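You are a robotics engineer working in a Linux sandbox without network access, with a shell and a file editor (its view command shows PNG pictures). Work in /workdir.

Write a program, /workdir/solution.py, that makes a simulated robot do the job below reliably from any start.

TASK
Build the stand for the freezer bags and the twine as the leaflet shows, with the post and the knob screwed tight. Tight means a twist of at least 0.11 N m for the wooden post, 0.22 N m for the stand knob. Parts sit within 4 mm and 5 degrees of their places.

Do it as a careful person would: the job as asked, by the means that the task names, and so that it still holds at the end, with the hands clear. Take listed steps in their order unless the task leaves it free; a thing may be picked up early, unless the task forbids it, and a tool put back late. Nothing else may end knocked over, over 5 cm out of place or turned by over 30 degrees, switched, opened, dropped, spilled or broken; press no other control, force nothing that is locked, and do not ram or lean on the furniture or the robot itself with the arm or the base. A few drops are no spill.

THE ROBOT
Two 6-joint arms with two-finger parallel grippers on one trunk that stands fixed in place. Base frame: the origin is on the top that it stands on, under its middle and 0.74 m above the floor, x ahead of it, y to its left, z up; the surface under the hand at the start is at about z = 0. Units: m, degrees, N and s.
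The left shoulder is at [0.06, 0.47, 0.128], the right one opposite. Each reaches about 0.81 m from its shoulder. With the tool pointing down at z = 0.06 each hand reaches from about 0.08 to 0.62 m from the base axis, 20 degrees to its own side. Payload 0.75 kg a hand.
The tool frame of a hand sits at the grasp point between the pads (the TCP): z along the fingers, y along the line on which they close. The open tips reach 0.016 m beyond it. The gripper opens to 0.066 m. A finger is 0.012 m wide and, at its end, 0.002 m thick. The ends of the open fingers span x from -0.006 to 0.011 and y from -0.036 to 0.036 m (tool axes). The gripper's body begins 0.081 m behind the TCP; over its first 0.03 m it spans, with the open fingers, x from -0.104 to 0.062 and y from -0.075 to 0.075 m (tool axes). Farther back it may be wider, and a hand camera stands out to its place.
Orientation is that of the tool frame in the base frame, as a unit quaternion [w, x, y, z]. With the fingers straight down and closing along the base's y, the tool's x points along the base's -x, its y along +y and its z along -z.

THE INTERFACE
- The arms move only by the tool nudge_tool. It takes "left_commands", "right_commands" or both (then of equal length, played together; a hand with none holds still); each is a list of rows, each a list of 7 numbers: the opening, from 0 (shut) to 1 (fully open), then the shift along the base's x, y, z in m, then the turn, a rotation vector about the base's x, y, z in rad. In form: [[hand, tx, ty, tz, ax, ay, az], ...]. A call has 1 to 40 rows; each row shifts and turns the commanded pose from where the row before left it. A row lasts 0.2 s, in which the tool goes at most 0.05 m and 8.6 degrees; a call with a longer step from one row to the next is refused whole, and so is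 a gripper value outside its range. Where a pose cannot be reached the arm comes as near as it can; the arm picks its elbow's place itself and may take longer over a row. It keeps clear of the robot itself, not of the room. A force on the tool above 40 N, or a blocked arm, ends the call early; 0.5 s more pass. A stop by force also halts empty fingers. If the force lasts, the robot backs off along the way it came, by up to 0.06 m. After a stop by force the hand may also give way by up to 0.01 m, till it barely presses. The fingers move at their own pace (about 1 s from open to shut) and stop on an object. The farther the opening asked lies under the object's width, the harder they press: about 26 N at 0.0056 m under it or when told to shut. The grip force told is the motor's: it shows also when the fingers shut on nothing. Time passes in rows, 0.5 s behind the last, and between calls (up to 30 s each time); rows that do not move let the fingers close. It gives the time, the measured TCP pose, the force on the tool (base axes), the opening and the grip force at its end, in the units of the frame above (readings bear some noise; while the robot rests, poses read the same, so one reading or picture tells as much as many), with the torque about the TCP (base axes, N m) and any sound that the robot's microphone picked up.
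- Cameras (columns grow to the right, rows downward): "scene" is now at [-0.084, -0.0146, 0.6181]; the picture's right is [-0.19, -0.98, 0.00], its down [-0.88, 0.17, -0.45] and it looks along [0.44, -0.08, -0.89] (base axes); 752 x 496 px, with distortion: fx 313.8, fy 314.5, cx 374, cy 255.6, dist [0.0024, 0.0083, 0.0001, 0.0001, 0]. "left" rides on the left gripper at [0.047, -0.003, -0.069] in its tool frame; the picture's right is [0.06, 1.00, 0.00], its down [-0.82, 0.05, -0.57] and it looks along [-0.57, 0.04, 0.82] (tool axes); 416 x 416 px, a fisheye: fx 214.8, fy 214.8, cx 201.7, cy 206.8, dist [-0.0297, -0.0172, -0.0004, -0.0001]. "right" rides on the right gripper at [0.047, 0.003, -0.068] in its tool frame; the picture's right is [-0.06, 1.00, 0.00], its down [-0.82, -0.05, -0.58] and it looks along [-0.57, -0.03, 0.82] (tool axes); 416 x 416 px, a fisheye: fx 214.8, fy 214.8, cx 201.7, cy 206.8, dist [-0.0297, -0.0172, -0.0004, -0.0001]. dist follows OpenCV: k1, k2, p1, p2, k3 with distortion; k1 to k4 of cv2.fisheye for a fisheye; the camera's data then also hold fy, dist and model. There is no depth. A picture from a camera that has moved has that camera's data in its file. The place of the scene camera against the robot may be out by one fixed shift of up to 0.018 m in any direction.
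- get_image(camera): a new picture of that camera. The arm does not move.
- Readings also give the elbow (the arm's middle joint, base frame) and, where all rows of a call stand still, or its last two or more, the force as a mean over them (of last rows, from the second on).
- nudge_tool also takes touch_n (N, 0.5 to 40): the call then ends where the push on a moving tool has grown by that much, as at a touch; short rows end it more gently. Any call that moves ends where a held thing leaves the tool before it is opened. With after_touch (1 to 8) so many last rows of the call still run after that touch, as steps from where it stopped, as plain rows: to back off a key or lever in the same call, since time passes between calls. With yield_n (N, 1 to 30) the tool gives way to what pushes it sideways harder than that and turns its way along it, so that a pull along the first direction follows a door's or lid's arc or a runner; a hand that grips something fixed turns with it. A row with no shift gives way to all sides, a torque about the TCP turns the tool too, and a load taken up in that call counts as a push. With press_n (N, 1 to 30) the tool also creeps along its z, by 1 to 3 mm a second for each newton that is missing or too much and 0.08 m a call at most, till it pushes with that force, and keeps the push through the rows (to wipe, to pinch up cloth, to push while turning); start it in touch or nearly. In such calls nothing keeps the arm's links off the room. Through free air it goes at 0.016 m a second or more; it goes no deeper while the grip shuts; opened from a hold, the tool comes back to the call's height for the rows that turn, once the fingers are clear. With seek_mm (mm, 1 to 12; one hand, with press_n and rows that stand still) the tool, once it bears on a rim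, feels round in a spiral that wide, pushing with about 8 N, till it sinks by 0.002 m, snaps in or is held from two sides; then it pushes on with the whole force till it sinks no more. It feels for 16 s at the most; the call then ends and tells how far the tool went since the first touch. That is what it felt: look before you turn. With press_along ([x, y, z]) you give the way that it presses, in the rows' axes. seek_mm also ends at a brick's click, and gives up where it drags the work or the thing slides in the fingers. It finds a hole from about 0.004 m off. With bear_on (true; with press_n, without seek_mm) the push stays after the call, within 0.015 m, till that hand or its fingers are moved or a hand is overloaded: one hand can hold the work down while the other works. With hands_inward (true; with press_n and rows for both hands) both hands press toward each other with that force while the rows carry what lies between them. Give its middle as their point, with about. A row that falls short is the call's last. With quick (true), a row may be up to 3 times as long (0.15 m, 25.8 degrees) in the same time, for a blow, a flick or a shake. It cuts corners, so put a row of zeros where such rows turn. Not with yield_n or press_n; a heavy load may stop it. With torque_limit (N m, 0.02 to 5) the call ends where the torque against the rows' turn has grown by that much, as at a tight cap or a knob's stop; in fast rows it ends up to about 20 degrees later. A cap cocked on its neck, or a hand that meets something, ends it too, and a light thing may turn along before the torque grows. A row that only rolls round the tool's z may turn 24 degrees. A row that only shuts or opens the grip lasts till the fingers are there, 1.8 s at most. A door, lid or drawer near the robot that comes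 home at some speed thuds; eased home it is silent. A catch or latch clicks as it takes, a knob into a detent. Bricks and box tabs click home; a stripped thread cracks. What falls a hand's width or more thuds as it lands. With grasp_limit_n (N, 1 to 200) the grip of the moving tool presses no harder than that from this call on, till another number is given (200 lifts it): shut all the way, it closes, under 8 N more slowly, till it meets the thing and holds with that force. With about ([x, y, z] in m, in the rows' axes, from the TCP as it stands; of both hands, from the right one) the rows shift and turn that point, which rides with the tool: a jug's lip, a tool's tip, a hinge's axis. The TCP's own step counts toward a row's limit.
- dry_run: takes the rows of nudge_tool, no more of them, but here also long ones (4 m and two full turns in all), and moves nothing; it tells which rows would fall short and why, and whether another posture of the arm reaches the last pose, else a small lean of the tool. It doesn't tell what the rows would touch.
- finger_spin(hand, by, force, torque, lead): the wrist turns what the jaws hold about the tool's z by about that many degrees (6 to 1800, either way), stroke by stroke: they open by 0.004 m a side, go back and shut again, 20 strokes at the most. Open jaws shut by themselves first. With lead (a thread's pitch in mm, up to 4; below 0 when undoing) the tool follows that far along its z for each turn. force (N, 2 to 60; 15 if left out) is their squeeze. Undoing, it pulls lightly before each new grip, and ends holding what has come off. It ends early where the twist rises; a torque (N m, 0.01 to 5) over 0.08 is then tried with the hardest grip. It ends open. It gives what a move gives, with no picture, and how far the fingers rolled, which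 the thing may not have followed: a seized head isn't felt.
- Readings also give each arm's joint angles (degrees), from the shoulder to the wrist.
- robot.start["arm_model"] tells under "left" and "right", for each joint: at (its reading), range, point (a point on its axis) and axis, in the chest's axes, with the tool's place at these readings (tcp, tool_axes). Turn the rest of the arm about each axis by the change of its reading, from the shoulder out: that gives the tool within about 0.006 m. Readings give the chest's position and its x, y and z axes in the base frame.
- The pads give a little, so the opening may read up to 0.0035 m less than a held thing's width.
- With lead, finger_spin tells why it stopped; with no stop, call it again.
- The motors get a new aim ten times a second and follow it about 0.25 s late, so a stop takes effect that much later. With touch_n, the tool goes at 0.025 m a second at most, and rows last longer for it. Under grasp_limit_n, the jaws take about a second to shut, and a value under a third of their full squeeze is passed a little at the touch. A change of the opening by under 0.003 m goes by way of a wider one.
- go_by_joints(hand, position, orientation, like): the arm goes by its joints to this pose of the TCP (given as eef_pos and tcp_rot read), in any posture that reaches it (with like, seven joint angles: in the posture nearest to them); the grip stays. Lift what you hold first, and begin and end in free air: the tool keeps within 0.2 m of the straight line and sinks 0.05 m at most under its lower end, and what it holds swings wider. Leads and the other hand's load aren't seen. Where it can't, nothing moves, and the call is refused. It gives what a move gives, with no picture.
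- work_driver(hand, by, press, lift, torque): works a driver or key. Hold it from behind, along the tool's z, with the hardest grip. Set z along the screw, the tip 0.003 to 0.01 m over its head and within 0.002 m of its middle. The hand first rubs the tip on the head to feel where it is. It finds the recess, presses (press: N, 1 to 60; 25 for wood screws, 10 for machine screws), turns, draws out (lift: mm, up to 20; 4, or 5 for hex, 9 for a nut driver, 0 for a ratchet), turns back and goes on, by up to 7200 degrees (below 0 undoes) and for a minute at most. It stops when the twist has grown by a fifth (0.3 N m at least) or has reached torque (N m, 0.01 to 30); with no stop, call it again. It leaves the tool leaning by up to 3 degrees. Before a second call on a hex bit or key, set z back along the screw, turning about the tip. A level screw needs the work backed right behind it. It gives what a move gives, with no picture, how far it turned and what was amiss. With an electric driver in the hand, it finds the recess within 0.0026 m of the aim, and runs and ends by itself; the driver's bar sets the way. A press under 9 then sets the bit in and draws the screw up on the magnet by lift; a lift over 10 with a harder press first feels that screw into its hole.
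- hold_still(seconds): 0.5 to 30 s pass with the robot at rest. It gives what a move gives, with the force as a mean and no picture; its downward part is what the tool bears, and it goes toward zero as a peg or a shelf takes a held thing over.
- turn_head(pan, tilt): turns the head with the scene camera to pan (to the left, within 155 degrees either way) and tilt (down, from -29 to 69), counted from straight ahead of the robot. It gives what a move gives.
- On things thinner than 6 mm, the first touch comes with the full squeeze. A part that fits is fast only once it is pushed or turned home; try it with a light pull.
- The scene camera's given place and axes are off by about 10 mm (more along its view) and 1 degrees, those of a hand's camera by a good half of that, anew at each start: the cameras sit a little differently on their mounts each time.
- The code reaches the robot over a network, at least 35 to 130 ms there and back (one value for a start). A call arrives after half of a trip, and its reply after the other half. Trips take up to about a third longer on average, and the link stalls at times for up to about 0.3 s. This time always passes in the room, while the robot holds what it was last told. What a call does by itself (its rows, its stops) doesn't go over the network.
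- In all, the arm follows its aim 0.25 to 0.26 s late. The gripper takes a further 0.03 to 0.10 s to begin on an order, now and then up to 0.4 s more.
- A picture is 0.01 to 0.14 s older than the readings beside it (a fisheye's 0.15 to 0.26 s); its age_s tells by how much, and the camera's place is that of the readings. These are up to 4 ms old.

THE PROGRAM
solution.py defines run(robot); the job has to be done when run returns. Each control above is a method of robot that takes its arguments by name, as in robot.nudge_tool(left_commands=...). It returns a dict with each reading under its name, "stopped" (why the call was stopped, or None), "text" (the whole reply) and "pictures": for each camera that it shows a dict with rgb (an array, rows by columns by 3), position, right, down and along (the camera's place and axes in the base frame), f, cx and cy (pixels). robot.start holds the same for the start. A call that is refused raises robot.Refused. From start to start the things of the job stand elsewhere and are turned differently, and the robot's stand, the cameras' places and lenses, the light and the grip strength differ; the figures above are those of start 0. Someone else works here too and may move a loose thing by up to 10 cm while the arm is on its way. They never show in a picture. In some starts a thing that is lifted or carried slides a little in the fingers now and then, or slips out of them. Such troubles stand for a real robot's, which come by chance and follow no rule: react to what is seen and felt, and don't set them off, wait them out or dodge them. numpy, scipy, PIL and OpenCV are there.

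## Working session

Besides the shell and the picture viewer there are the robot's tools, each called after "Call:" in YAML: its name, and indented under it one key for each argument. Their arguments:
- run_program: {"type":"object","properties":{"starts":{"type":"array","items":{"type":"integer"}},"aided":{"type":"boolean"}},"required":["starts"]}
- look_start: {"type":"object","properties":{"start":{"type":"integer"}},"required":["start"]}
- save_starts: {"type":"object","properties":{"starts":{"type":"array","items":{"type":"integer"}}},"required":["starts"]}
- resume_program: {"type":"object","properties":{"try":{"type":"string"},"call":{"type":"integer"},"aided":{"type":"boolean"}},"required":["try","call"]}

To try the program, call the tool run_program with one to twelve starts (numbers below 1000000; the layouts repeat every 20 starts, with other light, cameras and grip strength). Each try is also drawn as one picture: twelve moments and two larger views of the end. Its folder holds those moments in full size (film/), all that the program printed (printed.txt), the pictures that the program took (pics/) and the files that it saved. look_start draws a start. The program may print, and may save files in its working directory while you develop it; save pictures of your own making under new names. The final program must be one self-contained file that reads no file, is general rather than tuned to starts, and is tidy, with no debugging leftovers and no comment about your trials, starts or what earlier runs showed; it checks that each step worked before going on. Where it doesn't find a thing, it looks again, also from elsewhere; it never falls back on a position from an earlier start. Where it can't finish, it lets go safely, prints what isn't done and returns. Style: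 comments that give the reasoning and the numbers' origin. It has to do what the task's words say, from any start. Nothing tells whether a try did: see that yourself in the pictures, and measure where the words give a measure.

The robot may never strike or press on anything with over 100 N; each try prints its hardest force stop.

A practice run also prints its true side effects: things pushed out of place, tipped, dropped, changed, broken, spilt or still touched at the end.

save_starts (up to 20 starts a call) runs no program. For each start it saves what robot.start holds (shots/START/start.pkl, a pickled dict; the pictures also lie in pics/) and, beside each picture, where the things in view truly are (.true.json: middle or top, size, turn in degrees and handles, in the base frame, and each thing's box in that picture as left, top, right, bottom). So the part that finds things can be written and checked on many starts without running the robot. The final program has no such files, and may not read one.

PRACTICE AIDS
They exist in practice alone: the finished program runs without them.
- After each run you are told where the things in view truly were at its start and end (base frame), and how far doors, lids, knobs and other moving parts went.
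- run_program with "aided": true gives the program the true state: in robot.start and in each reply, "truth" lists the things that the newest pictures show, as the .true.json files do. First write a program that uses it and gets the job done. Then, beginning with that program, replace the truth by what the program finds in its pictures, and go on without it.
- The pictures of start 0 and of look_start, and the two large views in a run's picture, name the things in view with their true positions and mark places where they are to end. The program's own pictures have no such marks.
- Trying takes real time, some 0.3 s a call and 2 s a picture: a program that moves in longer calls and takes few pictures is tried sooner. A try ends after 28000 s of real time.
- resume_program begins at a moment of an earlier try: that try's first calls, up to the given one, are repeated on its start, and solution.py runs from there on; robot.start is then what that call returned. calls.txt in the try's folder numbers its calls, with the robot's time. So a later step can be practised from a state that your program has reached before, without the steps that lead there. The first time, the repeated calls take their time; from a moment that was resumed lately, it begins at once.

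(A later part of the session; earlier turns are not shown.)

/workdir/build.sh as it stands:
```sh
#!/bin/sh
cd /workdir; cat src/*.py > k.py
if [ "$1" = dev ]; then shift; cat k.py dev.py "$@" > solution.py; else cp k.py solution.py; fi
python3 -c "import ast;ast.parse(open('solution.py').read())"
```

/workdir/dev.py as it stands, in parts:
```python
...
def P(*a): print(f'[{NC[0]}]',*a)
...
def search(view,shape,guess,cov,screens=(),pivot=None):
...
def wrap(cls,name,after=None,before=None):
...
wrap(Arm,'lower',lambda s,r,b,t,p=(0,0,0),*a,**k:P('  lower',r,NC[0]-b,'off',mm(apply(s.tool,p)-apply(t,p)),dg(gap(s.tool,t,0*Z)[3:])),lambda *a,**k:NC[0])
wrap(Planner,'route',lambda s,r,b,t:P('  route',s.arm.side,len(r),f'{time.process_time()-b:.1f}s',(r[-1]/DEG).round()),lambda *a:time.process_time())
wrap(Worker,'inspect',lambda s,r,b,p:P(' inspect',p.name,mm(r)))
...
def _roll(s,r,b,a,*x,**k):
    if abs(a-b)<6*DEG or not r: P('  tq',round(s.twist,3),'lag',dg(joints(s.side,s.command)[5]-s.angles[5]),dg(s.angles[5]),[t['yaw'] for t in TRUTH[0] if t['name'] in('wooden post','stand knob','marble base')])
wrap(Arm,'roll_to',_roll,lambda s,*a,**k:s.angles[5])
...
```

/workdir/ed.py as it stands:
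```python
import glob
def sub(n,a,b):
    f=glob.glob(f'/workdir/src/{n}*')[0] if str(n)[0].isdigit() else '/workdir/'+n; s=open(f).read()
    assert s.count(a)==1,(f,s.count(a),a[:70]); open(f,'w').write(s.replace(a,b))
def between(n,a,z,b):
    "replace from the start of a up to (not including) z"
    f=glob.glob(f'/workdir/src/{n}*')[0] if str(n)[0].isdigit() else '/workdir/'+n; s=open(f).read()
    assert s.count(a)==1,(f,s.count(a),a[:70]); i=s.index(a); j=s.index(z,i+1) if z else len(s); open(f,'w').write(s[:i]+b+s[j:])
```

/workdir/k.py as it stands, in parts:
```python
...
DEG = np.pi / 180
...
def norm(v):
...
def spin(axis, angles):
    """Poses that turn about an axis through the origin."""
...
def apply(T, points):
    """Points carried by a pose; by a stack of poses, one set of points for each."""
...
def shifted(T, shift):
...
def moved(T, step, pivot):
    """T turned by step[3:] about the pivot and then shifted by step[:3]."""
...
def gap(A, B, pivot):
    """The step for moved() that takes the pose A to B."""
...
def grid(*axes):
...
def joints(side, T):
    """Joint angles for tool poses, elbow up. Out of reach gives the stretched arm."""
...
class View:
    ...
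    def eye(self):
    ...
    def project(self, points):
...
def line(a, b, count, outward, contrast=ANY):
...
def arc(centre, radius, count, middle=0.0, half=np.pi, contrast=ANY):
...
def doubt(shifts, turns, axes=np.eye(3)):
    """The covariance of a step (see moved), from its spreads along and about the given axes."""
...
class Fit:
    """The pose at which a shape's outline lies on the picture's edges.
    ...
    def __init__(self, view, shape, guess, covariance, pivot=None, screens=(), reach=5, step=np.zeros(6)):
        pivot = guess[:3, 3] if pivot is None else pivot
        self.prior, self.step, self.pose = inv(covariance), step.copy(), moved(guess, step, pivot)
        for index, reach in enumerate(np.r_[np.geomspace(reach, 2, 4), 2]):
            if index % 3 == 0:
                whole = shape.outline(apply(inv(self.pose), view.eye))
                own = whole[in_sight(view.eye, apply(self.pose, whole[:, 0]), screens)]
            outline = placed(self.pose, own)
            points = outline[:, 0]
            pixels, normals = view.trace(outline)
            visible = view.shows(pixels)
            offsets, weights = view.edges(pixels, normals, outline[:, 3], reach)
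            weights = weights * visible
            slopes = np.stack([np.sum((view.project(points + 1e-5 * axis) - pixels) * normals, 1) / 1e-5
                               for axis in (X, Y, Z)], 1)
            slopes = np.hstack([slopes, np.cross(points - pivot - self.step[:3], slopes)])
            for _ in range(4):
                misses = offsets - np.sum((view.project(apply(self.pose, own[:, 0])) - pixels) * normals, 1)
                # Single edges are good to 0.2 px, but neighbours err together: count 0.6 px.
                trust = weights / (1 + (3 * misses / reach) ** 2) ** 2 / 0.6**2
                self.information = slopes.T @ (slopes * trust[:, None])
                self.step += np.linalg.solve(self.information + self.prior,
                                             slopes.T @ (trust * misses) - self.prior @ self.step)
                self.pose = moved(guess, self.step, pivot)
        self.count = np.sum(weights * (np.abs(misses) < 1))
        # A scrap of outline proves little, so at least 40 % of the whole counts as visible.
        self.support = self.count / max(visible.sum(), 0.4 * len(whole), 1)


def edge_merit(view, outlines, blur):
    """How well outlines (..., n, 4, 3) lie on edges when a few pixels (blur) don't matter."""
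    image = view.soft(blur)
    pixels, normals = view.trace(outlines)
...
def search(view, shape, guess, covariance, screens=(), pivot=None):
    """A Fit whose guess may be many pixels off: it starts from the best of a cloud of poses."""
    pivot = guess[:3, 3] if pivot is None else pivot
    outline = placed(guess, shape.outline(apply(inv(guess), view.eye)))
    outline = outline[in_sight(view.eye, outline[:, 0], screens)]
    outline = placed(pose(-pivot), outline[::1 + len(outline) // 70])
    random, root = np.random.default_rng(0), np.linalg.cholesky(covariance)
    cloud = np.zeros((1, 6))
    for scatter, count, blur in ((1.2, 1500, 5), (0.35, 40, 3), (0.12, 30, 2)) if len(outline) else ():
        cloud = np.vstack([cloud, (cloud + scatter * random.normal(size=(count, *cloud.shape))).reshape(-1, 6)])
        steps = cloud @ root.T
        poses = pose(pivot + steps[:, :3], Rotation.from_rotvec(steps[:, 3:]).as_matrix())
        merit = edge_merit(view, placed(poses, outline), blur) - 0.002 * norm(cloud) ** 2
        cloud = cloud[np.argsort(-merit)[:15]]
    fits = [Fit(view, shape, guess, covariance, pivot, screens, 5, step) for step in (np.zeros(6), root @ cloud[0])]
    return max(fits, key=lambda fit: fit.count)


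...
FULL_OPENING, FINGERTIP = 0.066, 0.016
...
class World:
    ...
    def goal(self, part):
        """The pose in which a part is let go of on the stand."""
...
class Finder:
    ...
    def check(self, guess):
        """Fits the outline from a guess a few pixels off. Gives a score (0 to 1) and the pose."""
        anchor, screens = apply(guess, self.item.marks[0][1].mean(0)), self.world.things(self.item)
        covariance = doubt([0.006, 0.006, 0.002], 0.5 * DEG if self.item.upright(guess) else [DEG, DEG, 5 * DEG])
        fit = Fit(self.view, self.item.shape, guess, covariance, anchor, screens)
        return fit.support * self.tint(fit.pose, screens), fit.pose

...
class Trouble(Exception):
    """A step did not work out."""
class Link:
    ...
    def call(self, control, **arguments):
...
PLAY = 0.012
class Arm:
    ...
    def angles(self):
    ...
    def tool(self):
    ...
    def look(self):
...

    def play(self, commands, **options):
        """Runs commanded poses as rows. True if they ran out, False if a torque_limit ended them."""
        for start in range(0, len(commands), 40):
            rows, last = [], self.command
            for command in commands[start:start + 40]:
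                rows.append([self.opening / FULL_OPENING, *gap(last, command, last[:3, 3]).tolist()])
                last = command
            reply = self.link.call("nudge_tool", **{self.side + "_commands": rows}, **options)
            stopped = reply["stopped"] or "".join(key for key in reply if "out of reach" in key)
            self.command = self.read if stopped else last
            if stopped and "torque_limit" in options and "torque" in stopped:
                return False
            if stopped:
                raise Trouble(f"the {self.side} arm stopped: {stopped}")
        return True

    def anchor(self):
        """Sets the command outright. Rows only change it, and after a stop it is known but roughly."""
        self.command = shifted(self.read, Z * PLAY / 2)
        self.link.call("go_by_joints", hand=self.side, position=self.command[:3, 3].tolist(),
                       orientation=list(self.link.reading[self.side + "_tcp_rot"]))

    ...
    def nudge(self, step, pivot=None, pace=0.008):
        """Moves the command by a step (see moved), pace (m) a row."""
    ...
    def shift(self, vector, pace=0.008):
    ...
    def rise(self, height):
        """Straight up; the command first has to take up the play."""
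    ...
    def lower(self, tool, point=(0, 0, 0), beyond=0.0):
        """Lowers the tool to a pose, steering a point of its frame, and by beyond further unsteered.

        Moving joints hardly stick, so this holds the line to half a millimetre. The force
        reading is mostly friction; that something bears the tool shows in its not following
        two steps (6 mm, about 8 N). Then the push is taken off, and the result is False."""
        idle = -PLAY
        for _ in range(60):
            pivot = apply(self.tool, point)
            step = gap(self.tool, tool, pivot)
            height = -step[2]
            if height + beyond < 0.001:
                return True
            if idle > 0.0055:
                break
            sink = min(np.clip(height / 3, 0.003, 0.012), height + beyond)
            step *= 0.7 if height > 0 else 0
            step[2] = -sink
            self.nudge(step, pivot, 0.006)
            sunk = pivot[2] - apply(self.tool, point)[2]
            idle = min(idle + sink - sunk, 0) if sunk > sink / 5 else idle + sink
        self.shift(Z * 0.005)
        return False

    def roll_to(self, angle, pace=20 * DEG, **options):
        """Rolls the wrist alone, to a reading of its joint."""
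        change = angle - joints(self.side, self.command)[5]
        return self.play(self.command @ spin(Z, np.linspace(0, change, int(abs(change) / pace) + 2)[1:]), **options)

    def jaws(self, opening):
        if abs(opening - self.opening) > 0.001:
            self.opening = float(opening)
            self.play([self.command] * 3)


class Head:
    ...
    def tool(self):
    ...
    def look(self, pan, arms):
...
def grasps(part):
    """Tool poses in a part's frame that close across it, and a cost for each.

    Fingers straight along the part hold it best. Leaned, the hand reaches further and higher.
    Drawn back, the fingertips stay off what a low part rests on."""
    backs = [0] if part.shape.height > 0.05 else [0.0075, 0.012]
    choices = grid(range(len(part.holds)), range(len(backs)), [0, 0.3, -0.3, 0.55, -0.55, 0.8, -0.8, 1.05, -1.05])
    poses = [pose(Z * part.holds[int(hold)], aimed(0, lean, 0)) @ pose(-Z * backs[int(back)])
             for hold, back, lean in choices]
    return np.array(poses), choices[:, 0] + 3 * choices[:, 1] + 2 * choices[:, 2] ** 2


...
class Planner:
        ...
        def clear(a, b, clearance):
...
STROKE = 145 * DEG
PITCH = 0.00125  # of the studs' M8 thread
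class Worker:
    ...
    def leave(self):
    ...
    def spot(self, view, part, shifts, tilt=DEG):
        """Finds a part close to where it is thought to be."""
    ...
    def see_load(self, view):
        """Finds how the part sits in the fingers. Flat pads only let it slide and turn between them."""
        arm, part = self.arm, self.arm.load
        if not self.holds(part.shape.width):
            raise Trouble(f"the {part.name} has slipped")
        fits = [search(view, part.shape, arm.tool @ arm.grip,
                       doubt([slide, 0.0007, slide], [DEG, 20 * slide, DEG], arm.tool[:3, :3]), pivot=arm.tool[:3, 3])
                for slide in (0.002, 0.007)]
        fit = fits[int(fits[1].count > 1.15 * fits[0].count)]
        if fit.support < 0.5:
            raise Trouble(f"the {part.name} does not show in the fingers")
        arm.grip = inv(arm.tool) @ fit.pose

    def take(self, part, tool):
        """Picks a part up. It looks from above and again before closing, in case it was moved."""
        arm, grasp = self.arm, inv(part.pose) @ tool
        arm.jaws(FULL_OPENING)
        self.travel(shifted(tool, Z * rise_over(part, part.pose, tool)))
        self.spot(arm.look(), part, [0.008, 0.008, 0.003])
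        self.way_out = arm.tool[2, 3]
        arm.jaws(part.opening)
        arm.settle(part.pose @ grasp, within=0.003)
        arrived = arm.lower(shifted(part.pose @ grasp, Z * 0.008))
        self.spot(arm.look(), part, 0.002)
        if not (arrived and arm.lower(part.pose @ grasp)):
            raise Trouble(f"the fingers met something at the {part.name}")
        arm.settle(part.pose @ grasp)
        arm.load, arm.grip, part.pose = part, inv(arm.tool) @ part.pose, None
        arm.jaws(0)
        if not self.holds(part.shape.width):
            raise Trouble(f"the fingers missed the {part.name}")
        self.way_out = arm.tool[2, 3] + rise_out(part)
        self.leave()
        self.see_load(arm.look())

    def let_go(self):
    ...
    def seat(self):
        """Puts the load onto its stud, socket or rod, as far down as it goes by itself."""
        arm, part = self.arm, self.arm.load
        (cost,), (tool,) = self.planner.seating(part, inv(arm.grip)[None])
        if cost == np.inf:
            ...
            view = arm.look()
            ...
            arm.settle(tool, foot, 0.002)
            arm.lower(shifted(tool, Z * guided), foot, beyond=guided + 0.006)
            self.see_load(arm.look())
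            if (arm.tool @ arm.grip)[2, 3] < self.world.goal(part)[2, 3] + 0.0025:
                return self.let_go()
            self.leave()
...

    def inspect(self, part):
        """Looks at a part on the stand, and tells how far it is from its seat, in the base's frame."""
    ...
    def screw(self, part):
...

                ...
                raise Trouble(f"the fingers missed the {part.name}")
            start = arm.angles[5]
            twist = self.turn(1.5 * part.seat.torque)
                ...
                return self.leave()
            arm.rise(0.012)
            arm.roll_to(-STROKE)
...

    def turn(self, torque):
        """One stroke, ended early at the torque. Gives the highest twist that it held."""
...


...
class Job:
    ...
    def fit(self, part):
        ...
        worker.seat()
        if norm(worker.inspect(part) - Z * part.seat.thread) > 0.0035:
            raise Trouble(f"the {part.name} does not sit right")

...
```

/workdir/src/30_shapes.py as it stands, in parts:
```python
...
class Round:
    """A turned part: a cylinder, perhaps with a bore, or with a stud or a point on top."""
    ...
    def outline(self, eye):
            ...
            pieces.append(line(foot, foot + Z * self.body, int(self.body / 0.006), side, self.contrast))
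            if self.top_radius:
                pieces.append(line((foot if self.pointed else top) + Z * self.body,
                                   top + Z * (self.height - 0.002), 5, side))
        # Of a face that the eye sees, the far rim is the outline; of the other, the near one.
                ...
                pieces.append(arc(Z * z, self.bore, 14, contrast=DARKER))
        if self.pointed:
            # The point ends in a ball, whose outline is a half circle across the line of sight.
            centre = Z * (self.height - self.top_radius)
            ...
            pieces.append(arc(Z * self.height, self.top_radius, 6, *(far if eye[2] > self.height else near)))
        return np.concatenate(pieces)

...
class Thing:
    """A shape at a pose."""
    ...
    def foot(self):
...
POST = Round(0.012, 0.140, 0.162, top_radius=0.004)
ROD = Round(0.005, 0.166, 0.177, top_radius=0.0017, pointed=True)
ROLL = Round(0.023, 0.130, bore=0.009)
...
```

View /workdir/v/a.png

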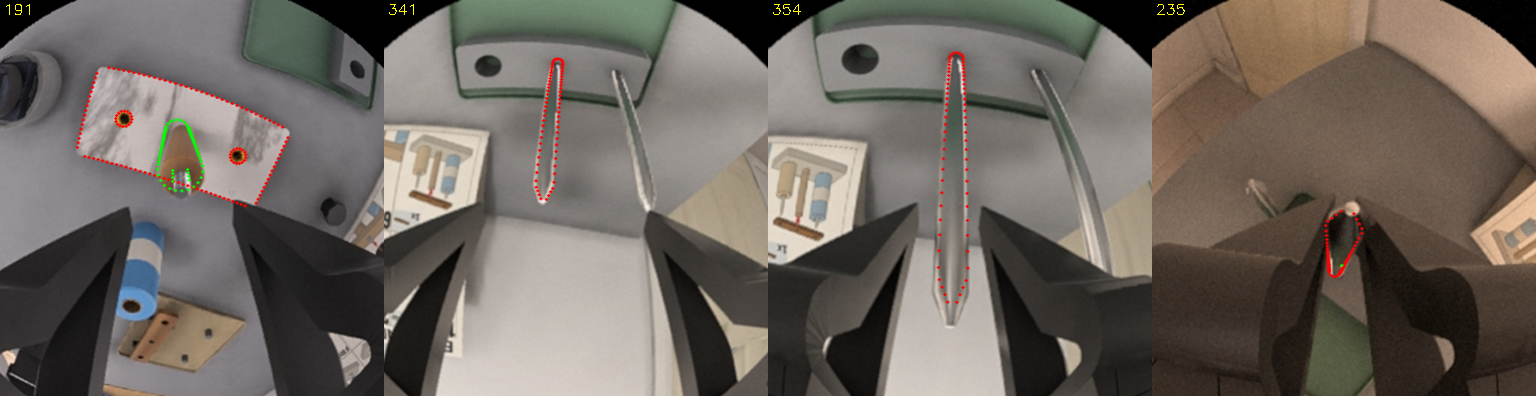

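```bash
cd /workdir && python3 - <<'E'
from ed import *
between(30,'''        if self.pointed:
            # The point ends''','''        return np.concatenate(pieces)''','''        if self.top_radius:
            pieces.append(arc(Z * self.height, self.top_radius, 7, *(far if eye[2] > self.height else near)))
''')
sub(30,"line((foot if self.pointed else top) + Z * self.body,\n                                   top + Z * (self.height - 0.002), 5, side))","line((foot if self.pointed else top) + Z * self.body, top + Z * self.height, 5, side))")
sub(30,"Round(0.005, 0.166, 0.177, top_radius=0.0017, pointed=True)","Round(0.005, 0.167, 0.177, top_radius=0.002, pointed=True)")
between(20,'''            for _ in range(4):
                misses''','''        # A scrap''','''            for _ in range(4):
                misses = offsets - np.sum((view.project(apply(self.pose, own[:, 0])) - pixels) * normals, 1)
                # Single edges are good to 0.2 px, but neighbours err together: count 0.6 px.
                trust = weights / (1 + (3 * (misses - swell) / reach) ** 2) ** 2 / 0.6**2
                # Glare and blur swell or shrink the whole outline by about 0.7 px, which must
                # not be taken for nearness.
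                shares = trust / (trust.sum() + 1 / 0.7**2)
                swell, pull = shares @ misses, (slopes - shares @ slopes).T * trust
                self.information = pull @ slopes
                self.step += np.linalg.solve(self.information + self.prior, pull @ misses - self.prior @ self.step)
                self.pose = moved(guess, self.step, pivot)
        self.count = np.sum(weights * (np.abs(misses - np.clip(swell, -0.7, 0.7)) < 1))
''')
sub(20,'''        for index, reach in enumerate(''','''        swell = 0
        for index, reach in enumerate(''')
sub(20,'''        self.support = self.count / max(visible.sum(), 0.4 * len(whole), 1)
''','''        self.support = self.count / max(visible.sum(), 0.4 * len(whole), 1)

    def merit(self):
        """The support, less what it took to get there from the guess."""
        return self.support - 0.004 * self.step @ self.prior @ self.step
''')
sub(20,"    return max(fits, key=lambda fit: fit.count)","    return max(fits, key=Fit.merit)")
sub(40,"doubt([0.006, 0.006, 0.002], 0.5 * DEG","doubt([0.006, 0.006, 0.0002], 0.5 * DEG")
sub(60,"""    choices = grid(range(len(part.holds)), range(len(backs)), [0, 0.3, -0.3, 0.55, -0.55, 0.8, -0.8, 1.05, -1.05])
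""","""    # Leaned the other way, the camera would look along a tall part and not see its foot.
    leans = [0, 0.3, 0.55, 0.8, 1.05] + ([] if part.shape.height > 0.05 else [-0.3, -0.55, -0.8])
    choices = grid(range(len(part.holds)), range(len(backs)), leans)
""")
between(50,'''    def play(self''','''    def anchor''','''    def play(self, commands):
        """Runs commanded poses as rows."""
        for start in range(0, len(commands), 40):
            rows, last = [], self.command
            for command in commands[start:start + 40]:
                rows.append([self.opening / FULL_OPENING, *gap(last, command, last[:3, 3]).tolist()])
                last = command
            reply = self.link.call("nudge_tool", **{self.side + "_commands": rows})
            stopped = reply["stopped"] or "".join(key for key in reply if "out of reach" in key)
            self.command = self.read if stopped else last
            if stopped:
                raise Trouble(f"the {self.side} arm stopped: {stopped}")

''')
between(50,'''        Moving joints hardly stick''','''    def jaws''','''        Moving joints hardly stick, so this holds the line to half a millimetre. The force
        reading is mostly friction; that something bears the tool shows in its falling behind
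        by 6 mm (about 8 N). Then the push is taken off, and the result is False."""
        behind = -PLAY
        for _ in range(60):
            pivot = apply(self.tool, point)
            step = gap(self.tool, tool, pivot)
            height = -step[2]
            if height + beyond < 0.001:
                return True
            if behind > 0.0055:
                break
            sink = min(np.clip(height / 3, 0.003, 0.012), max(height + beyond, 0.002))
            step *= 0.7 if height > 0 else 0
            step[2] = -sink
            self.nudge(step, pivot, 0.006)
            sunk = pivot[2] - apply(self.tool, point)[2]
            behind = 0 if sunk > 0.75 * sink else behind + sink - sunk
        self.shift(Z * max(behind, 0))
        return False

    def roll_to(self, angle, pace=20 * DEG):
        """Rolls the wrist alone, to a reading of its joint."""
        change = angle - joints(self.side, self.command)[5]
        self.play(self.command @ spin(Z, np.linspace(0, change, int(abs(change) / pace) + 2)[1:]))

''')
sub(70,"self.spot(arm.look(), part, [0.008, 0.008, 0.003])","self.spot(arm.look(), part, [0.007, 0.007, 0.001])")
sub(70,"self.spot(arm.look(), part, 0.002)","self.spot(arm.look(), part, [0.0015, 0.0015, 0.0007], 0.5 * DEG)")
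sub(70,"        fit = fits[int(fits[1].count > 1.15 * fits[0].count)]","        fit = fits[int(fits[1].support > fits[0].support + 0.1)]")
sub(70,"for slide in (0.002, 0.007)]","for slide in (0.001, 0.006)]")
sub(70,"[DEG, 20 * slide, DEG]","[DEG, 25 * slide, DEG]")
between(70,'''            arm.lower(shifted(tool, Z * guided)''','''                return self.let_go()''','''            arm.lower(shifted(tool, Z * guided), foot, beyond=guided)
            # A pushing arm bends, so the depth is taken from a picture and not from the readings.
            view, stand = arm.look(), self.world.stand
            self.see_load(view)
            load = Thing(part.shape, arm.tool @ arm.grip)
            fit = search(view, stand.shape, stand.pose, doubt(0.002, 0.7 * DEG), [load], load.foot)
            if apply(inv(fit.pose @ part.seat.pose), load.foot)[2] < part.seat.thread + min(entry / 2, 0.005):
''')
between(70,'''            start = arm.angles[5]''','''            arm.rise(0.012)''','''            tight = self.turn(part)
            part.pose = shifted(part.pose, Z * (self.world.goal(part)[2, 3] - part.foot[2]))
            arm.jaws(part.opening)
            if tight:
                return self.leave()
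''')
between(70,'''    def turn(self, torque):''',None,'''    def turn(self, part):
        """One stroke, in small steps near the thread's end. True if the part is tight."""
        arm, seat, twists = self.arm, part.seat, []
        angle = joints(arm.side, arm.command)[5]
        while angle < STROKE - DEG:
            step = min(max(2 * np.pi * seat.thread / PITCH - 50 * DEG, 8 * DEG), STROKE - angle)
            angle += step
            arm.roll_to(angle, 10 * DEG)
            seat.thread = max(seat.thread - PITCH * step / (2 * np.pi), 0)
            twists.append(arm.twist)
            if np.sum(np.array(twists) > 0.1) > 9 or twists[-1] > 0.6:
                return True
        return False


''')
sub(80,"if norm(worker.inspect(part) - Z * part.seat.thread) > 0.0035:","if norm((worker.inspect(part) - Z * part.seat.thread) * [1, 1, 0.6]) > 0.0035:")
sub('dev.py',"abs(a-b)<6*DEG or not r","abs(a-b)<20*DEG")
sub('dev.py',"wrap(Planner,'route'","""TR=[]
def _nd(s,r,b,step,pivot=None,pace=0):
    if pace==0.006: TR.append(f"{-step[2]*1e3:.0f}/{(b[2,3]-s.tool[2,3])*1e3:.1f}/{norm(step[:2])/.7*1e3:.1f}")
wrap(Arm,'nudge',_nd,lambda s,*a,**k:s.tool)
def _lw(s,r,b,*a,beyond=0):
    if beyond or not r: P('  steps',' '.join(TR))
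wrap(Arm,'lower',_lw,lambda *a,**k:TR.clear())
wrap(Planner,'route'""")
E
./build.sh dev
```

```text
(no output)
```

Call:
run_program:
  starts: [0,1,2]
  aided: true

```text
start 0: the program ran to its end; ended at 174 s after 134 calls; force stops 0; side effects: none; picture: runs/023_start0/film.png
truly, at the start (base frame, m): marble base middle [0.208, -0.012, 0.02], turned -177.0 degrees; pointed rod middle [0.341, 0.272, 0.093], turned -80.0 degrees; pointed rod middle [0.351, 0.219, 0.093], turned -80.0 degrees; freezer bag roll middle [0.209, -0.163, 0.065], turned -21.0 degrees; twine spool middle [0.383, -0.13, 0.05], turned -17.0 degrees; wooden yoke middle [0.273, -0.363, 0.021], turned -96.0 degrees; wooden post middle [0.362, 0.16, 0.085], turned 100.0 degrees; stand knob middle [0.438, -0.03, 0.012], turned 102.0 degrees; post tray middle [0.312, 0.208, 0.017], turned -80.0 degrees; bag stand leaflet middle [0.591, -0.084, 0.133], turned -91.0 degrees; refill tray middle [0.322, -0.368, 0.01], turned -96.0 degrees
truly, at the end (base frame, m): marble base middle [0.208, -0.012, 0.02], turned -177.0 degrees; pointed rod middle [0.341, 0.272, 0.093], turned -80.0 degrees; pointed rod middle [0.351, 0.219, 0.093], turned -80.0 degrees; freezer bag roll middle [0.209, -0.163, 0.065], turned -21.0 degrees; twine spool middle [0.383, -0.13, 0.05], turned -17.0 degrees; wooden yoke middle [0.273, -0.363, 0.021], turned -96.0 degrees; wooden post middle [0.208, -0.012, 0.112], turned 90.0 degrees; stand knob middle [0.438, -0.03, 0.012], turned 102.0 degrees; post tray middle [0.312, 0.208, 0.017], turned -80.0 degrees; bag stand leaflet middle [0.591, -0.084, 0.133], turned -91.0 degrees; refill tray middle [0.322, -0.368, 0.01], turned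 -96.0 degrees
[109] Trying again, since the fingers met something at the post
[123] Trying again, since the fingers met something at the post
[134] Given up, since the fingers met something at the post

start 1: the program ran to its end; ended at 970 s after 810 calls; force stops 0; side effects: bs twine is still touched; picture: runs/023_start1/film.png
truly, at the start (base frame, m): marble base middle [0.386, -0.028, 0.02], turned -138.0 degrees; pointed rod middle [0.395, 0.341, 0.093], turned -78.0 degrees; pointed rod middle [0.406, 0.288, 0.093], turned -78.0 degrees; freezer bag roll middle [0.423, -0.258, 0.069], turned -129.0 degrees; twine spool middle [0.22, -0.242, 0.05], turned 8.0 degrees; wooden yoke middle [0.337, -0.272, 0.021], turned -89.0 degrees; wooden post middle [0.418, 0.229, 0.085], turned 102.0 degrees; stand knob middle [0.216, 0.055, 0.012], turned -177.0 degrees; post tray middle [0.367, 0.276, 0.017], turned -78.0 degrees; refill tray middle [0.387, -0.271, 0.01], turned -89.0 degrees; bag stand leaflet middle [0.628, 0.029, 0.133], turned -89.0 degrees
truly, at the end (base frame, m): marble base middle [0.311, -0.043, 0.02], turned -154.0 degrees; pointed rod middle [0.368, -0.014, 0.095], turned -123.0 degrees; pointed rod middle [0.254, -0.071, 0.095], turned -158.0 degrees; freezer bag roll middle [0.253, -0.073, 0.091], turned -87.0 degrees; twine spool middle [0.363, -0.015, 0.242], turned -39.0 degrees; wooden yoke middle [0.337, -0.272, 0.021], turned -89.0 degrees; wooden post middle [0.311, -0.043, 0.107], turned -7.0 degrees; stand knob middle [0.216, 0.055, 0.012], turned -177.0 degrees; bag stand leaflet middle [0.628, 0.029, 0.133], turned -89.0 degrees; refill tray middle [0.387, -0.271, 0.01], turned -89.0 degrees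; post tray middle [0.367, 0.276, 0.017], turned -78.0 degrees; blue dish cloth middle [0.29, -0.748, 0.019], its own corners [[0.385, -0.808, 0.004], [0.338, -0.716, 0.002], [0.253, -0.657, 0.001], [0.249, -0.858, 0.002]], 26% lying open
[95] Trying again, since the fingers met something at the post
[170] Trying again, since the fingers met something at the post
[485] Trying again, since the rod does not go down
[560] Trying again, since the bag roll is not where it was
[636] Trying again, since the twine spool is not where it was
[754] Trying again, since the twine spool does not go down
[810] Given up, since the base is not where it was

start 2: the program ran to its end; ended at 176 s after 128 calls; force stops 0; side effects: none; picture: runs/023_start2/film.png
truly, at the start (base frame, m): marble base middle [0.189, -0.057, 0.02], turned 39.0 degrees; pointed rod middle [0.461, 0.344, 0.093], turned -99.0 degrees; pointed rod middle [0.453, 0.29, 0.093], turned -99.0 degrees; freezer bag roll middle [0.509, -0.337, 0.065], turned -100.0 degrees; twine spool middle [0.457, -0.165, 0.05], turned -24.0 degrees; wooden yoke middle [0.305, -0.295, 0.021], turned -90.0 degrees; wooden post middle [0.443, 0.231, 0.085], turned 81.0 degrees; stand knob middle [0.477, 0.087, 0.012], turned -170.0 degrees; refill tray middle [0.355, -0.295, 0.01], turned -90.0 degrees; post tray middle [0.413, 0.293, 0.017], turned -99.0 degrees; bag stand leaflet middle [0.644, 0.006, 0.133], turned -88.0 degrees
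truly, at the end (base frame, m): marble base middle [0.189, -0.057, 0.02], turned 39.0 degrees; pointed rod middle [0.461, 0.344, 0.093], turned -99.0 degrees; pointed rod middle [0.453, 0.29, 0.093], turned -99.0 degrees; freezer bag roll middle [0.509, -0.337, 0.065], turned -100.0 degrees; twine spool middle [0.457, -0.165, 0.05], turned -24.0 degrees; wooden yoke middle [0.305, -0.295, 0.021], turned -90.0 degrees; wooden post middle [0.189, -0.057, 0.112], turned -28.0 degrees; stand knob middle [0.477, 0.087, 0.012], turned -170.0 degrees; refill tray middle [0.355, -0.295, 0.01], turned -90.0 degrees; post tray middle [0.413, 0.293, 0.017], turned -99.0 degrees
[101] Trying again, since the fingers met something at the post
[116] Trying again, since the fingers met something at the post
[128] Given up, since the fingers met something at the post
```

```bash
cd /workdir && grep -h "steps" runs/023_start0/out.txt runs/023_start2/out.txt | cut -c1-260 | head -6; grep -v "route\|head\|survey\|lower True\|turn" runs/023_start1/out.txt | sed 's/ trim.*//' | awk -F'[][]' '$2>340 || /tq/' | cut -c1-230 | head -82
```

```text
[85]   steps 4/2.9/1.1 3/6.5/2.4 3/2.4/0.5 3/1.9/0.8 3/0.7/0.0 3/3.4/0.0 3/2.3/0.0 2/1.6/0.0
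[109]   steps 12/17.8/1.3 12/15.4/3.4 12/11.5/0.8 8/6.5/0.5 6/5.9/0.7 4/2.1/0.8 3/2.2/0.8 3/0.8/0.7 3/0.7/0.9
[123]   steps 12/18.0/1.4 12/15.5/1.2 12/11.7/0.8 8/7.9/1.3 5/4.8/1.0 4/2.7/1.1 3/0.4/0.9 3/1.3/0.8 3/-0.0/1.3
[134]   steps 12/17.6/2.3 12/12.8/1.0 12/12.2/1.3 8/5.4/1.8 6/2.0/1.3
[79]   steps 3/3.1/0.0 3/1.5/0.0 3/1.9/0.0 3/2.2/0.0
[101]   steps 12/10.5/0.2 12/19.6/2.5 12/11.1/1.9 9/9.0/0.5 6/5.0/0.5 5/2.9/0.7 4/0.1/0.9 4/1.2/0.9
[247]   tq 0.031 lag <0.8> <98.1> [-150.0, 58.0, -177.0]
[248]   tq 0.027 lag <0.8> <106.2> [-150.0, 50.0, -177.0]
[249]   tq -0.018 lag <0.4> <114.5> [-150.0, 42.0, -177.0]
[250]   tq 0.01 lag <0.8> <122.1> [-150.0, 34.0, -177.0]
[251]   tq 0.027 lag <0.5> <130.4> [-150.0, 26.0, -177.0]
[252]   tq 0.088 lag <1.1> <137.9> [-150.0, 18.0, -177.0]
[253]   tq 0.145 lag <1.4> <143.6> [-150.0, 12.0, -177.0]
[264]   tq 0.216 lag <1.9> <-137.3> [-150.0, 7.0, -177.0]
[265]   tq 0.248 lag <2.2> <-129.6> [-150.0, 0.0, -177.0]
[266]   tq 0.315 lag <2.9> <-122.3> [-150.0, -3.0, -177.0]
[267]   tq 0.23 lag <2.0> <-113.4> [-150.0, -3.0, -177.0]
[268]   tq 0.16 lag <1.8> <-105.2> [-150.0, -3.0, -177.0]
[269]   tq 0.374 lag <2.9> <-98.4> [-150.0, -3.0, -177.0]
[270]   tq 0.154 lag <2.0> <-89.4> [-150.0, -3.0, -177.0]
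[271]   tq 0.189 lag <1.7> <-81.2> [-151.0, -5.0, -177.0]
[272]   tq 0.33 lag <2.8> <-74.2> [-152.0, -6.0, -177.0]
[273]   tq 0.243 lag <2.2> <-65.7> [-153.0, -7.0, -177.0]
[342]   steps 3/3.1/1.8 3/2.2/0.0 3/2.1/0.0 3/2.9/0.0 3/2.4/0.0 3/0.2/0.0 3/3.0/0.0 3/0.8/0.0 3/2.3/0.0 3/1.6/0.0 3/1.6/0.0 2/2.6/0.0
[344]  load 0.75:48/0.87:56 w 0.0086 slid (-2.5 0.4 -5.6) <-0.5 -2.2 0.3> err(-4.3 -1.7 -2.2) tilt3 z0.013
[347]  load 0.91:59/0.82:52 w 0.0086 slid (0.3 0.1 -0.1) <0.4 -0.1 -0.2> err(-5.1 -0.8 -2.1) tilt4 z0.037
[347]  sight left True 0.90:173 moved (-0.1 -0.0) err(-7.6 2.4 0.0) tilt0 z0.0
[363]   steps 8/3.6/1.5 7/9.4/3.4 4/3.8/1.1 3/1.1/0.6 3/3.9/0.9 3/2.9/1.5 3/3.7/0.0 3/1.1/0.0 3/2.4/0.0 3/3.7/0.0 3/2.3/0.0 3/3.2/0.0 3/2.9/0.0 2/1.2/0.0
[365]  load 0.80:51/0.80:50 w 0.0086 slid (-0.1 -0.1 0.2) <-0.5 -1.5 0.3> err(-4.6 -1.6 -1.9) tilt2 z0.007
[369]  sight left True 0.84:138 moved (-0.1 0.1) err(-7.7 2.5 0.0) tilt0 z0.0
[369]  spot rod 0.88:57 moved (-0.0 0.2 -0.1) <-1.0 1.5> err(-6.7 0.7 -1.0) tilt0 z0.006
[369]  inspect rod (0.6 -2.1 -0.5)
[369] == fit rod t 468.0
[379]  spot rod 0.93:57 moved (0.4 0.3 -0.2) <-0.1 -0.1> err(0.3 -0.9 -7.3) tilt0 z0.004
[390]  spot rod 0.82:50 moved (0.7 -0.3 0.5) <-0.2 -0.4> err(1.0 -1.2 -6.8) tilt0 z0.004
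[397]  load 0.60:39/0.77:46 w 0.0086 slid (-1.3 0.2 -6.8) <0.3 -11.6 -0.1> err(8.5 -3.1 -0.3) tilt1 z0.062
[400]  load 0.81:48/0.79:48 w 0.0086 slid (-0.1 -0.3 0.3) <0.1 -0.8 -0.1> err(-0.9 -11.1 -2.5) tilt11 z0.04
[400]  sight left True 0.90:128 moved (0.9 -0.3) err(-6.7 2.2 0.0) tilt0 z0.0
[409]   lower False 7 off (1.5 -0.9 -4.0) <0.2 0.4 -0.0>
[409]   steps 4/3.5/0.9 3/8.6/3.3 3/0.4/0.0 3/2.8/0.0 3/-0.1/0.0 3/-0.0/0.0
[411]  load 0.72:44/0.73:45 w 0.0086 slid (0.0 0.2 -0.1) <0.1 1.1 -0.0> err(-1.1 -9.6 -2.4) tilt10 z0.026
[414]  load 0.66:41/0.71:44 w 0.0086 slid (0.3 -0.3 0.1) <-0.3 1.6 0.1> err(-1.9 -8.5 -1.9) tilt10 z0.047
[414]  sight left True 0.93:141 moved (0.0 0.2) err(-6.7 2.5 0.0) tilt0 z0.0
[423]   lower False 6 off (0.1 1.9 -2.2) <0.1 0.4 0.1>
[423]   steps 3/0.7/1.6 3/3.5/0.5 3/0.5/0.0 3/1.1/0.0 3/-0.0/0.0
[425]  load 0.71:46/0.68:43 w 0.0086 slid (0.3 0.8 0.4) <-0.2 0.5 0.1> err(-1.9 -7.6 -1.5) tilt7 z0.027
[428]  load 0.67:42/0.75:47 w 0.0086 slid (-0.2 -0.1 0.1) <-0.1 -0.9 0.0> err(-1.5 -8.3 -1.6) tilt7 z0.043
[428]  sight left True 0.94:142 moved (-0.0 0.0) err(-6.7 2.5 0.0) tilt0 z0.0
[438]   lower False 8 off (0.4 1.0 -3.0) <-0.1 0.1 -0.0>
[438]   steps 8/5.5/0.7 7/8.7/2.0 4/8.0/1.3 3/0.3/0.6 3/5.9/0.8 3/0.2/0.0 3/-0.0/0.0
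[440]  load 0.79:50/0.76:47 w 0.009 slid (-0.0 0.2 -0.2) <0.2 0.3 -0.0> err(-0.8 -7.5 -1.3) tilt8 z0.026
[443]  load 0.75:48/0.70:43 w 0.009 slid (0.2 -0.0 -0.1) <0.0 1.0 0.0> err(-1.9 -6.5 -2.1) tilt8 z0.043
[443]  sight left True 0.91:139 moved (-0.0 0.1) err(-6.7 2.6 0.0) tilt0 z0.0
[451]   lower False 6 off (-0.8 0.8 -0.4) <0.4 0.2 -0.0>
[451]   steps 3/2.9/1.0 3/2.4/2.2 3/1.5/0.0 3/0.1/0.0 3/-0.0/0.0
[453]  load 0.75:48/0.76:47 w 0.009 slid (-0.0 -0.3 0.0) <-0.2 0.6 0.1> err(-2.1 -6.5 -1.4) tilt7 z0.028
[456]  load 0.78:50/0.74:47 w 0.009 slid (-0.0 -0.1 0.1) <-0.0 1.1 -0.0> err(-3.0 -5.8 -1.1) tilt7 z0.042
[456]  sight left True 0.90:132 moved (-0.0 0.1) err(-6.7 2.7 0.0) tilt0 z0.0
[466]   lower False 8 off (-1.2 0.0 -2.7) <0.3 0.0 0.0>
[466]   steps 4/3.4/0.4 3/1.7/1.8 3/3.2/1.4 3/2.7/1.2 3/-0.4/1.2 3/1.5/1.1 3/2.0/0.0
[468]  load 0.83:54/0.83:52 w 0.009 slid (-0.1 -0.1 0.1) <-0.1 0.5 0.0> err(-2.9 -5.5 -1.9) tilt5 z0.026
[471]  load 0.80:51/0.78:48 w 0.009 slid (-0.4 0.1 0.2) <0.0 -1.3 -0.0> err(-2.2 -6.6 -1.7) tilt5 z0.043
[471]  sight left True 0.89:136 moved (-0.0 0.0) err(-6.7 2.7 0.0) tilt0 z0.0
[482]   lower False 11 off (0.7 -2.7 -2.6) <0.4 0.2 0.2>
[482]   steps 5/-5.1/1.6 7/5.3/0.5 5/2.1/1.1 4/4.4/1.9 3/1.6/1.8 3/3.1/1.7 3/3.8/1.1 3/2.4/0.0 3/0.2/0.0 3/0.3/0.0
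[484]  load 0.79:51/0.78:51 w 0.009 slid (0.1 -0.1 0.1) <0.0 1.3 -0.0> err(-2.6 -6.1 -1.2) tilt6 z0.026
[492]  load 0.72:46/0.74:48 w 0.009 slid (-0.0 0.3 -0.1) <0.2 -0.4 -0.1> err(-3.0 -6.3 -2.1) tilt6 z0.039
[492]  sight left True 0.90:128 moved (-0.1 0.1) err(-6.8 2.7 0.0) tilt0 z0.0
[499]   lower False 6 off (0.5 0.5 -2.8) <0.0 0.2 0.1>
[499]   steps 4/4.1/1.9 3/7.2/1.0 3/2.2/0.0 3/-0.1/0.0 3/-0.0/0.0
[501]  load 0.80:51/0.79:50 w 0.009 slid (-0.0 -0.2 -0.0) <-0.1 1.0 0.0> err(-2.9 -5.4 -2.2) tilt5 z0.026
[504]  load 0.78:50/0.79:52 w 0.009 slid (-0.1 0.1 0.0) <0.0 0.1 -0.0> err(-3.7 -5.4 -2.0) tilt5 z0.041
[504]  sight left True 0.88:132 moved (-0.0 0.0) err(-6.8 2.8 0.0) tilt0 z0.0
[511]   lower False 6 off (-1.1 0.7 -2.5) <0.2 0.1 0.0>
[511]   steps 4/10.8/1.0 3/2.7/1.0 3/0.3/0.0 3/1.4/0.0 3/-0.2/0.0
[513]  load 0.82:52/0.82:51 w 0.009 slid (-0.3 0.1 0.2) <-0.2 -1.9 0.1> err(-2.7 -6.3 -1.6) tilt3 z0.027
[516]  load 0.80:51/0.92:59 w 0.009 slid (2.1 -0.3 -1.6) <0.0 5.3 -0.0> err(-6.0 0.6 -0.7) tilt3 z0.044
[516]  sight left True 0.90:131 moved (0.0 -0.0) err(-6.8 2.7 0.0) tilt0 z0.0
[524]   lower False 6 off (-0.2 0.0 10.6) <0.2 -0.0 0.1>
[524]   steps 5/3.2/1.2 4/3.5/1.0 3/0.5/0.5 3/0.5/1.3 3/0.8/0.6
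[526]  load 0.88:56/0.89:57 w 0.009 slid (-0.1 -0.0 0.0) <0.0 0.2 -0.0> err(-6.1 0.4 -0.6) tilt1 z0.039
[529]  load 0.82:53/0.84:54 w 0.009 slid (0.0 0.1 0.0) <0.1 -0.0 -0.0> err(-6.3 0.5 -0.8) tilt1 z0.043
[529]  sight left True 0.92:141 moved (0.0 0.0) err(-6.8 2.8 0.0) tilt0 z0.0
[545]   steps 4/4.4/0.6 3/1.3/0.5 3/4.9/0.4 3/1.7/0.3 3/1.9/0.0 3/2.6/0.0 3/1.9/0.0 3/2.3/0.0 3/2.2/0.0 3/0.8/0.0 3/2.0/0.0 3/3.4/0.0 3/0.7/0.0 3/2.0/0.0
[547]  load 0.81:52/0.80:50 w 0.009 slid (-0.4 -0.1 0.1) <-0.6 -2.6 0.3> err(-5.0 -2.0 -1.0) tilt2 z0.007
[551]  sight left True 0.92:143 moved (-0.0 0.0) err(-6.8 2.8 0.0) tilt0 z0.0
[551]  spot rod 0.78:51 moved (1.2 -0.0 0.1) <-1.9 2.9> err(-5.9 1.0 0.1) tilt0 z0.006
[551]  inspect rod (-0.4 -2.0 0.6)
```

```bash
cd /workdir && grep -v "route\|head\|lower True\|turn\|steps" runs/023_start1/out.txt | sed 's/ trim.*//' | awk -F'[][]' '$2>552 && $2<700' | cut -c1-150; python3 show.py 023_start1 1.3 4 crop=60,0,360,300 raw 397 400 raw 560 636 $(grep "load" runs/023_start1/out.txt | awk -F'[][]' '$2>552 {print $2}' | sed -n '2,3p;5,6p')
```

```text
[556] survey base:7 roll:9 tray:1 tray:22 spoo:9 yoke:11 knob:6
[560]   FAILED spot 0.95:126/0.43:24
[564] survey base:7 roll:13 tray:1 tray:22 spoo:9 yoke:11 knob:6
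[567]  spot bag roll 0.83:74 moved (4.8 -3.2 0.6) <-1.3 -0.2> err(-6.6 2.8 0.6) tilt0 z0.004
[580]  spot bag roll 0.67:55 moved (-0.4 -0.3 0.1) <-1.2 -0.4> err(-7.0 2.6 0.7) tilt0 z0.004
[587]  load 0.66:45/0.79:54 w 0.0468 slid (0.9 0.4 -0.9) <-0.2 -1.6 0.1> err(-8.1 3.2 0.8) tilt2 z0.038
[591]  load 0.72:48/0.75:50 w 0.0468 slid (0.4 -0.0 -0.4) <0.1 -0.2 -0.0> err(-8.6 3.2 -2.3) tilt3 z0.201
[591]  sight right True 1.00:79 moved (-0.6 -0.1) err(-7.3 2.7 0.0) tilt0 z0.0
[613]  load 0.68:46/0.68:46 w 0.0468 slid (-0.4 0.0 0.1) <-0.1 0.4 0.0> err(-8.5 0.4 -2.1) tilt2 z0.027
[617]  sight right True 0.93:91 moved (-0.7 0.0) err(-8.0 2.7 0.0) tilt0 z0.0
[617]  spot bag roll 0.86:71 moved (-1.1 -2.0 -0.1) <-0.2 0.1> err(-8.3 1.5 -0.2) tilt0 z0.026
[617]  inspect bag roll (-2.1 -2.4 -0.2)
[617] == fit twine spool t 727.8
[622] survey base:8 tray:2 tray:24 spoo:11 yoke:13 knob:7
[627]  spot twine spool 0.73:44 moved (-2.1 -0.4 -2.1) <-0.3 -0.1> err(-9.9 6.9 -2.1) tilt0 z0.0
[636]   FAILED spot 0.73:44/0.43:26
[643] survey base:9 tray:2 tray:24 spoo:11 yoke:13 knob:7
[648]  spot twine spool 0.73:46 moved (-2.1 -0.2 -0.0) <0.0 -0.7> err(-10.1 7.0 -0.0) tilt0 z0.0
[658]  spot twine spool 0.56:34 moved (1.2 -2.7 1.3) <-0.1 0.1> err(-8.9 4.3 1.3) tilt0 z0.0
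[664]  load 0.61:29/0.65:30 w 0.05 slid (-1.7 -1.1 -1.8) <0.1 -1.7 -0.1> err(-9.0 3.2 3.6) tilt2 z0.01
[668]  load 0.63:30/0.69:34 w 0.05 slid (0.1 -0.9 0.1) <-0.3 0.4 0.4> err(-9.2 1.7 4.0) tilt2 z0.193
[668]  sight left True 0.95:52 moved (0.2 0.3) err(-7.8 3.0 0.0) tilt0 z0.0
[675]   lower False 5 off (-0.4 1.2 112.0) <0.3 -0.0 -0.4>
[677]  load 0.82:40/0.74:36 w 0.05 slid (-1.5 0.2 -1.3) <-0.1 0.7 0.1> err(-7.2 2.5 7.3) tilt1 z0.137
[680]  load 0.60:30/0.66:33 w 0.05 slid (0.7 0.1 -0.0) <0.1 -0.8 -0.1> err(-7.0 3.0 6.1) tilt0 z0.193
[680]  sight left True 0.90:44 moved (-0.1 0.0) err(-7.9 3.0 0.0) tilt0 z0.0
[688]   lower False 7 off (-2.4 -0.4 116.1) <0.7 0.1 -0.0>
[690]  load 0.80:39/0.77:38 w 0.05 slid (-0.2 -0.2 0.1) <-0.1 0.3 0.1> err(-7.0 2.4 6.3) tilt1 z0.14
[693]  load 0.64:31/0.64:31 w 0.05 slid (0.4 0.2 0.2) <0.1 -0.3 -0.2> err(-7.3 2.9 6.3) tilt1 z0.188
[693]  sight left True 0.97:48 moved (-0.1 0.0) err(-8.0 3.0 0.0) tilt0 z0.0
```

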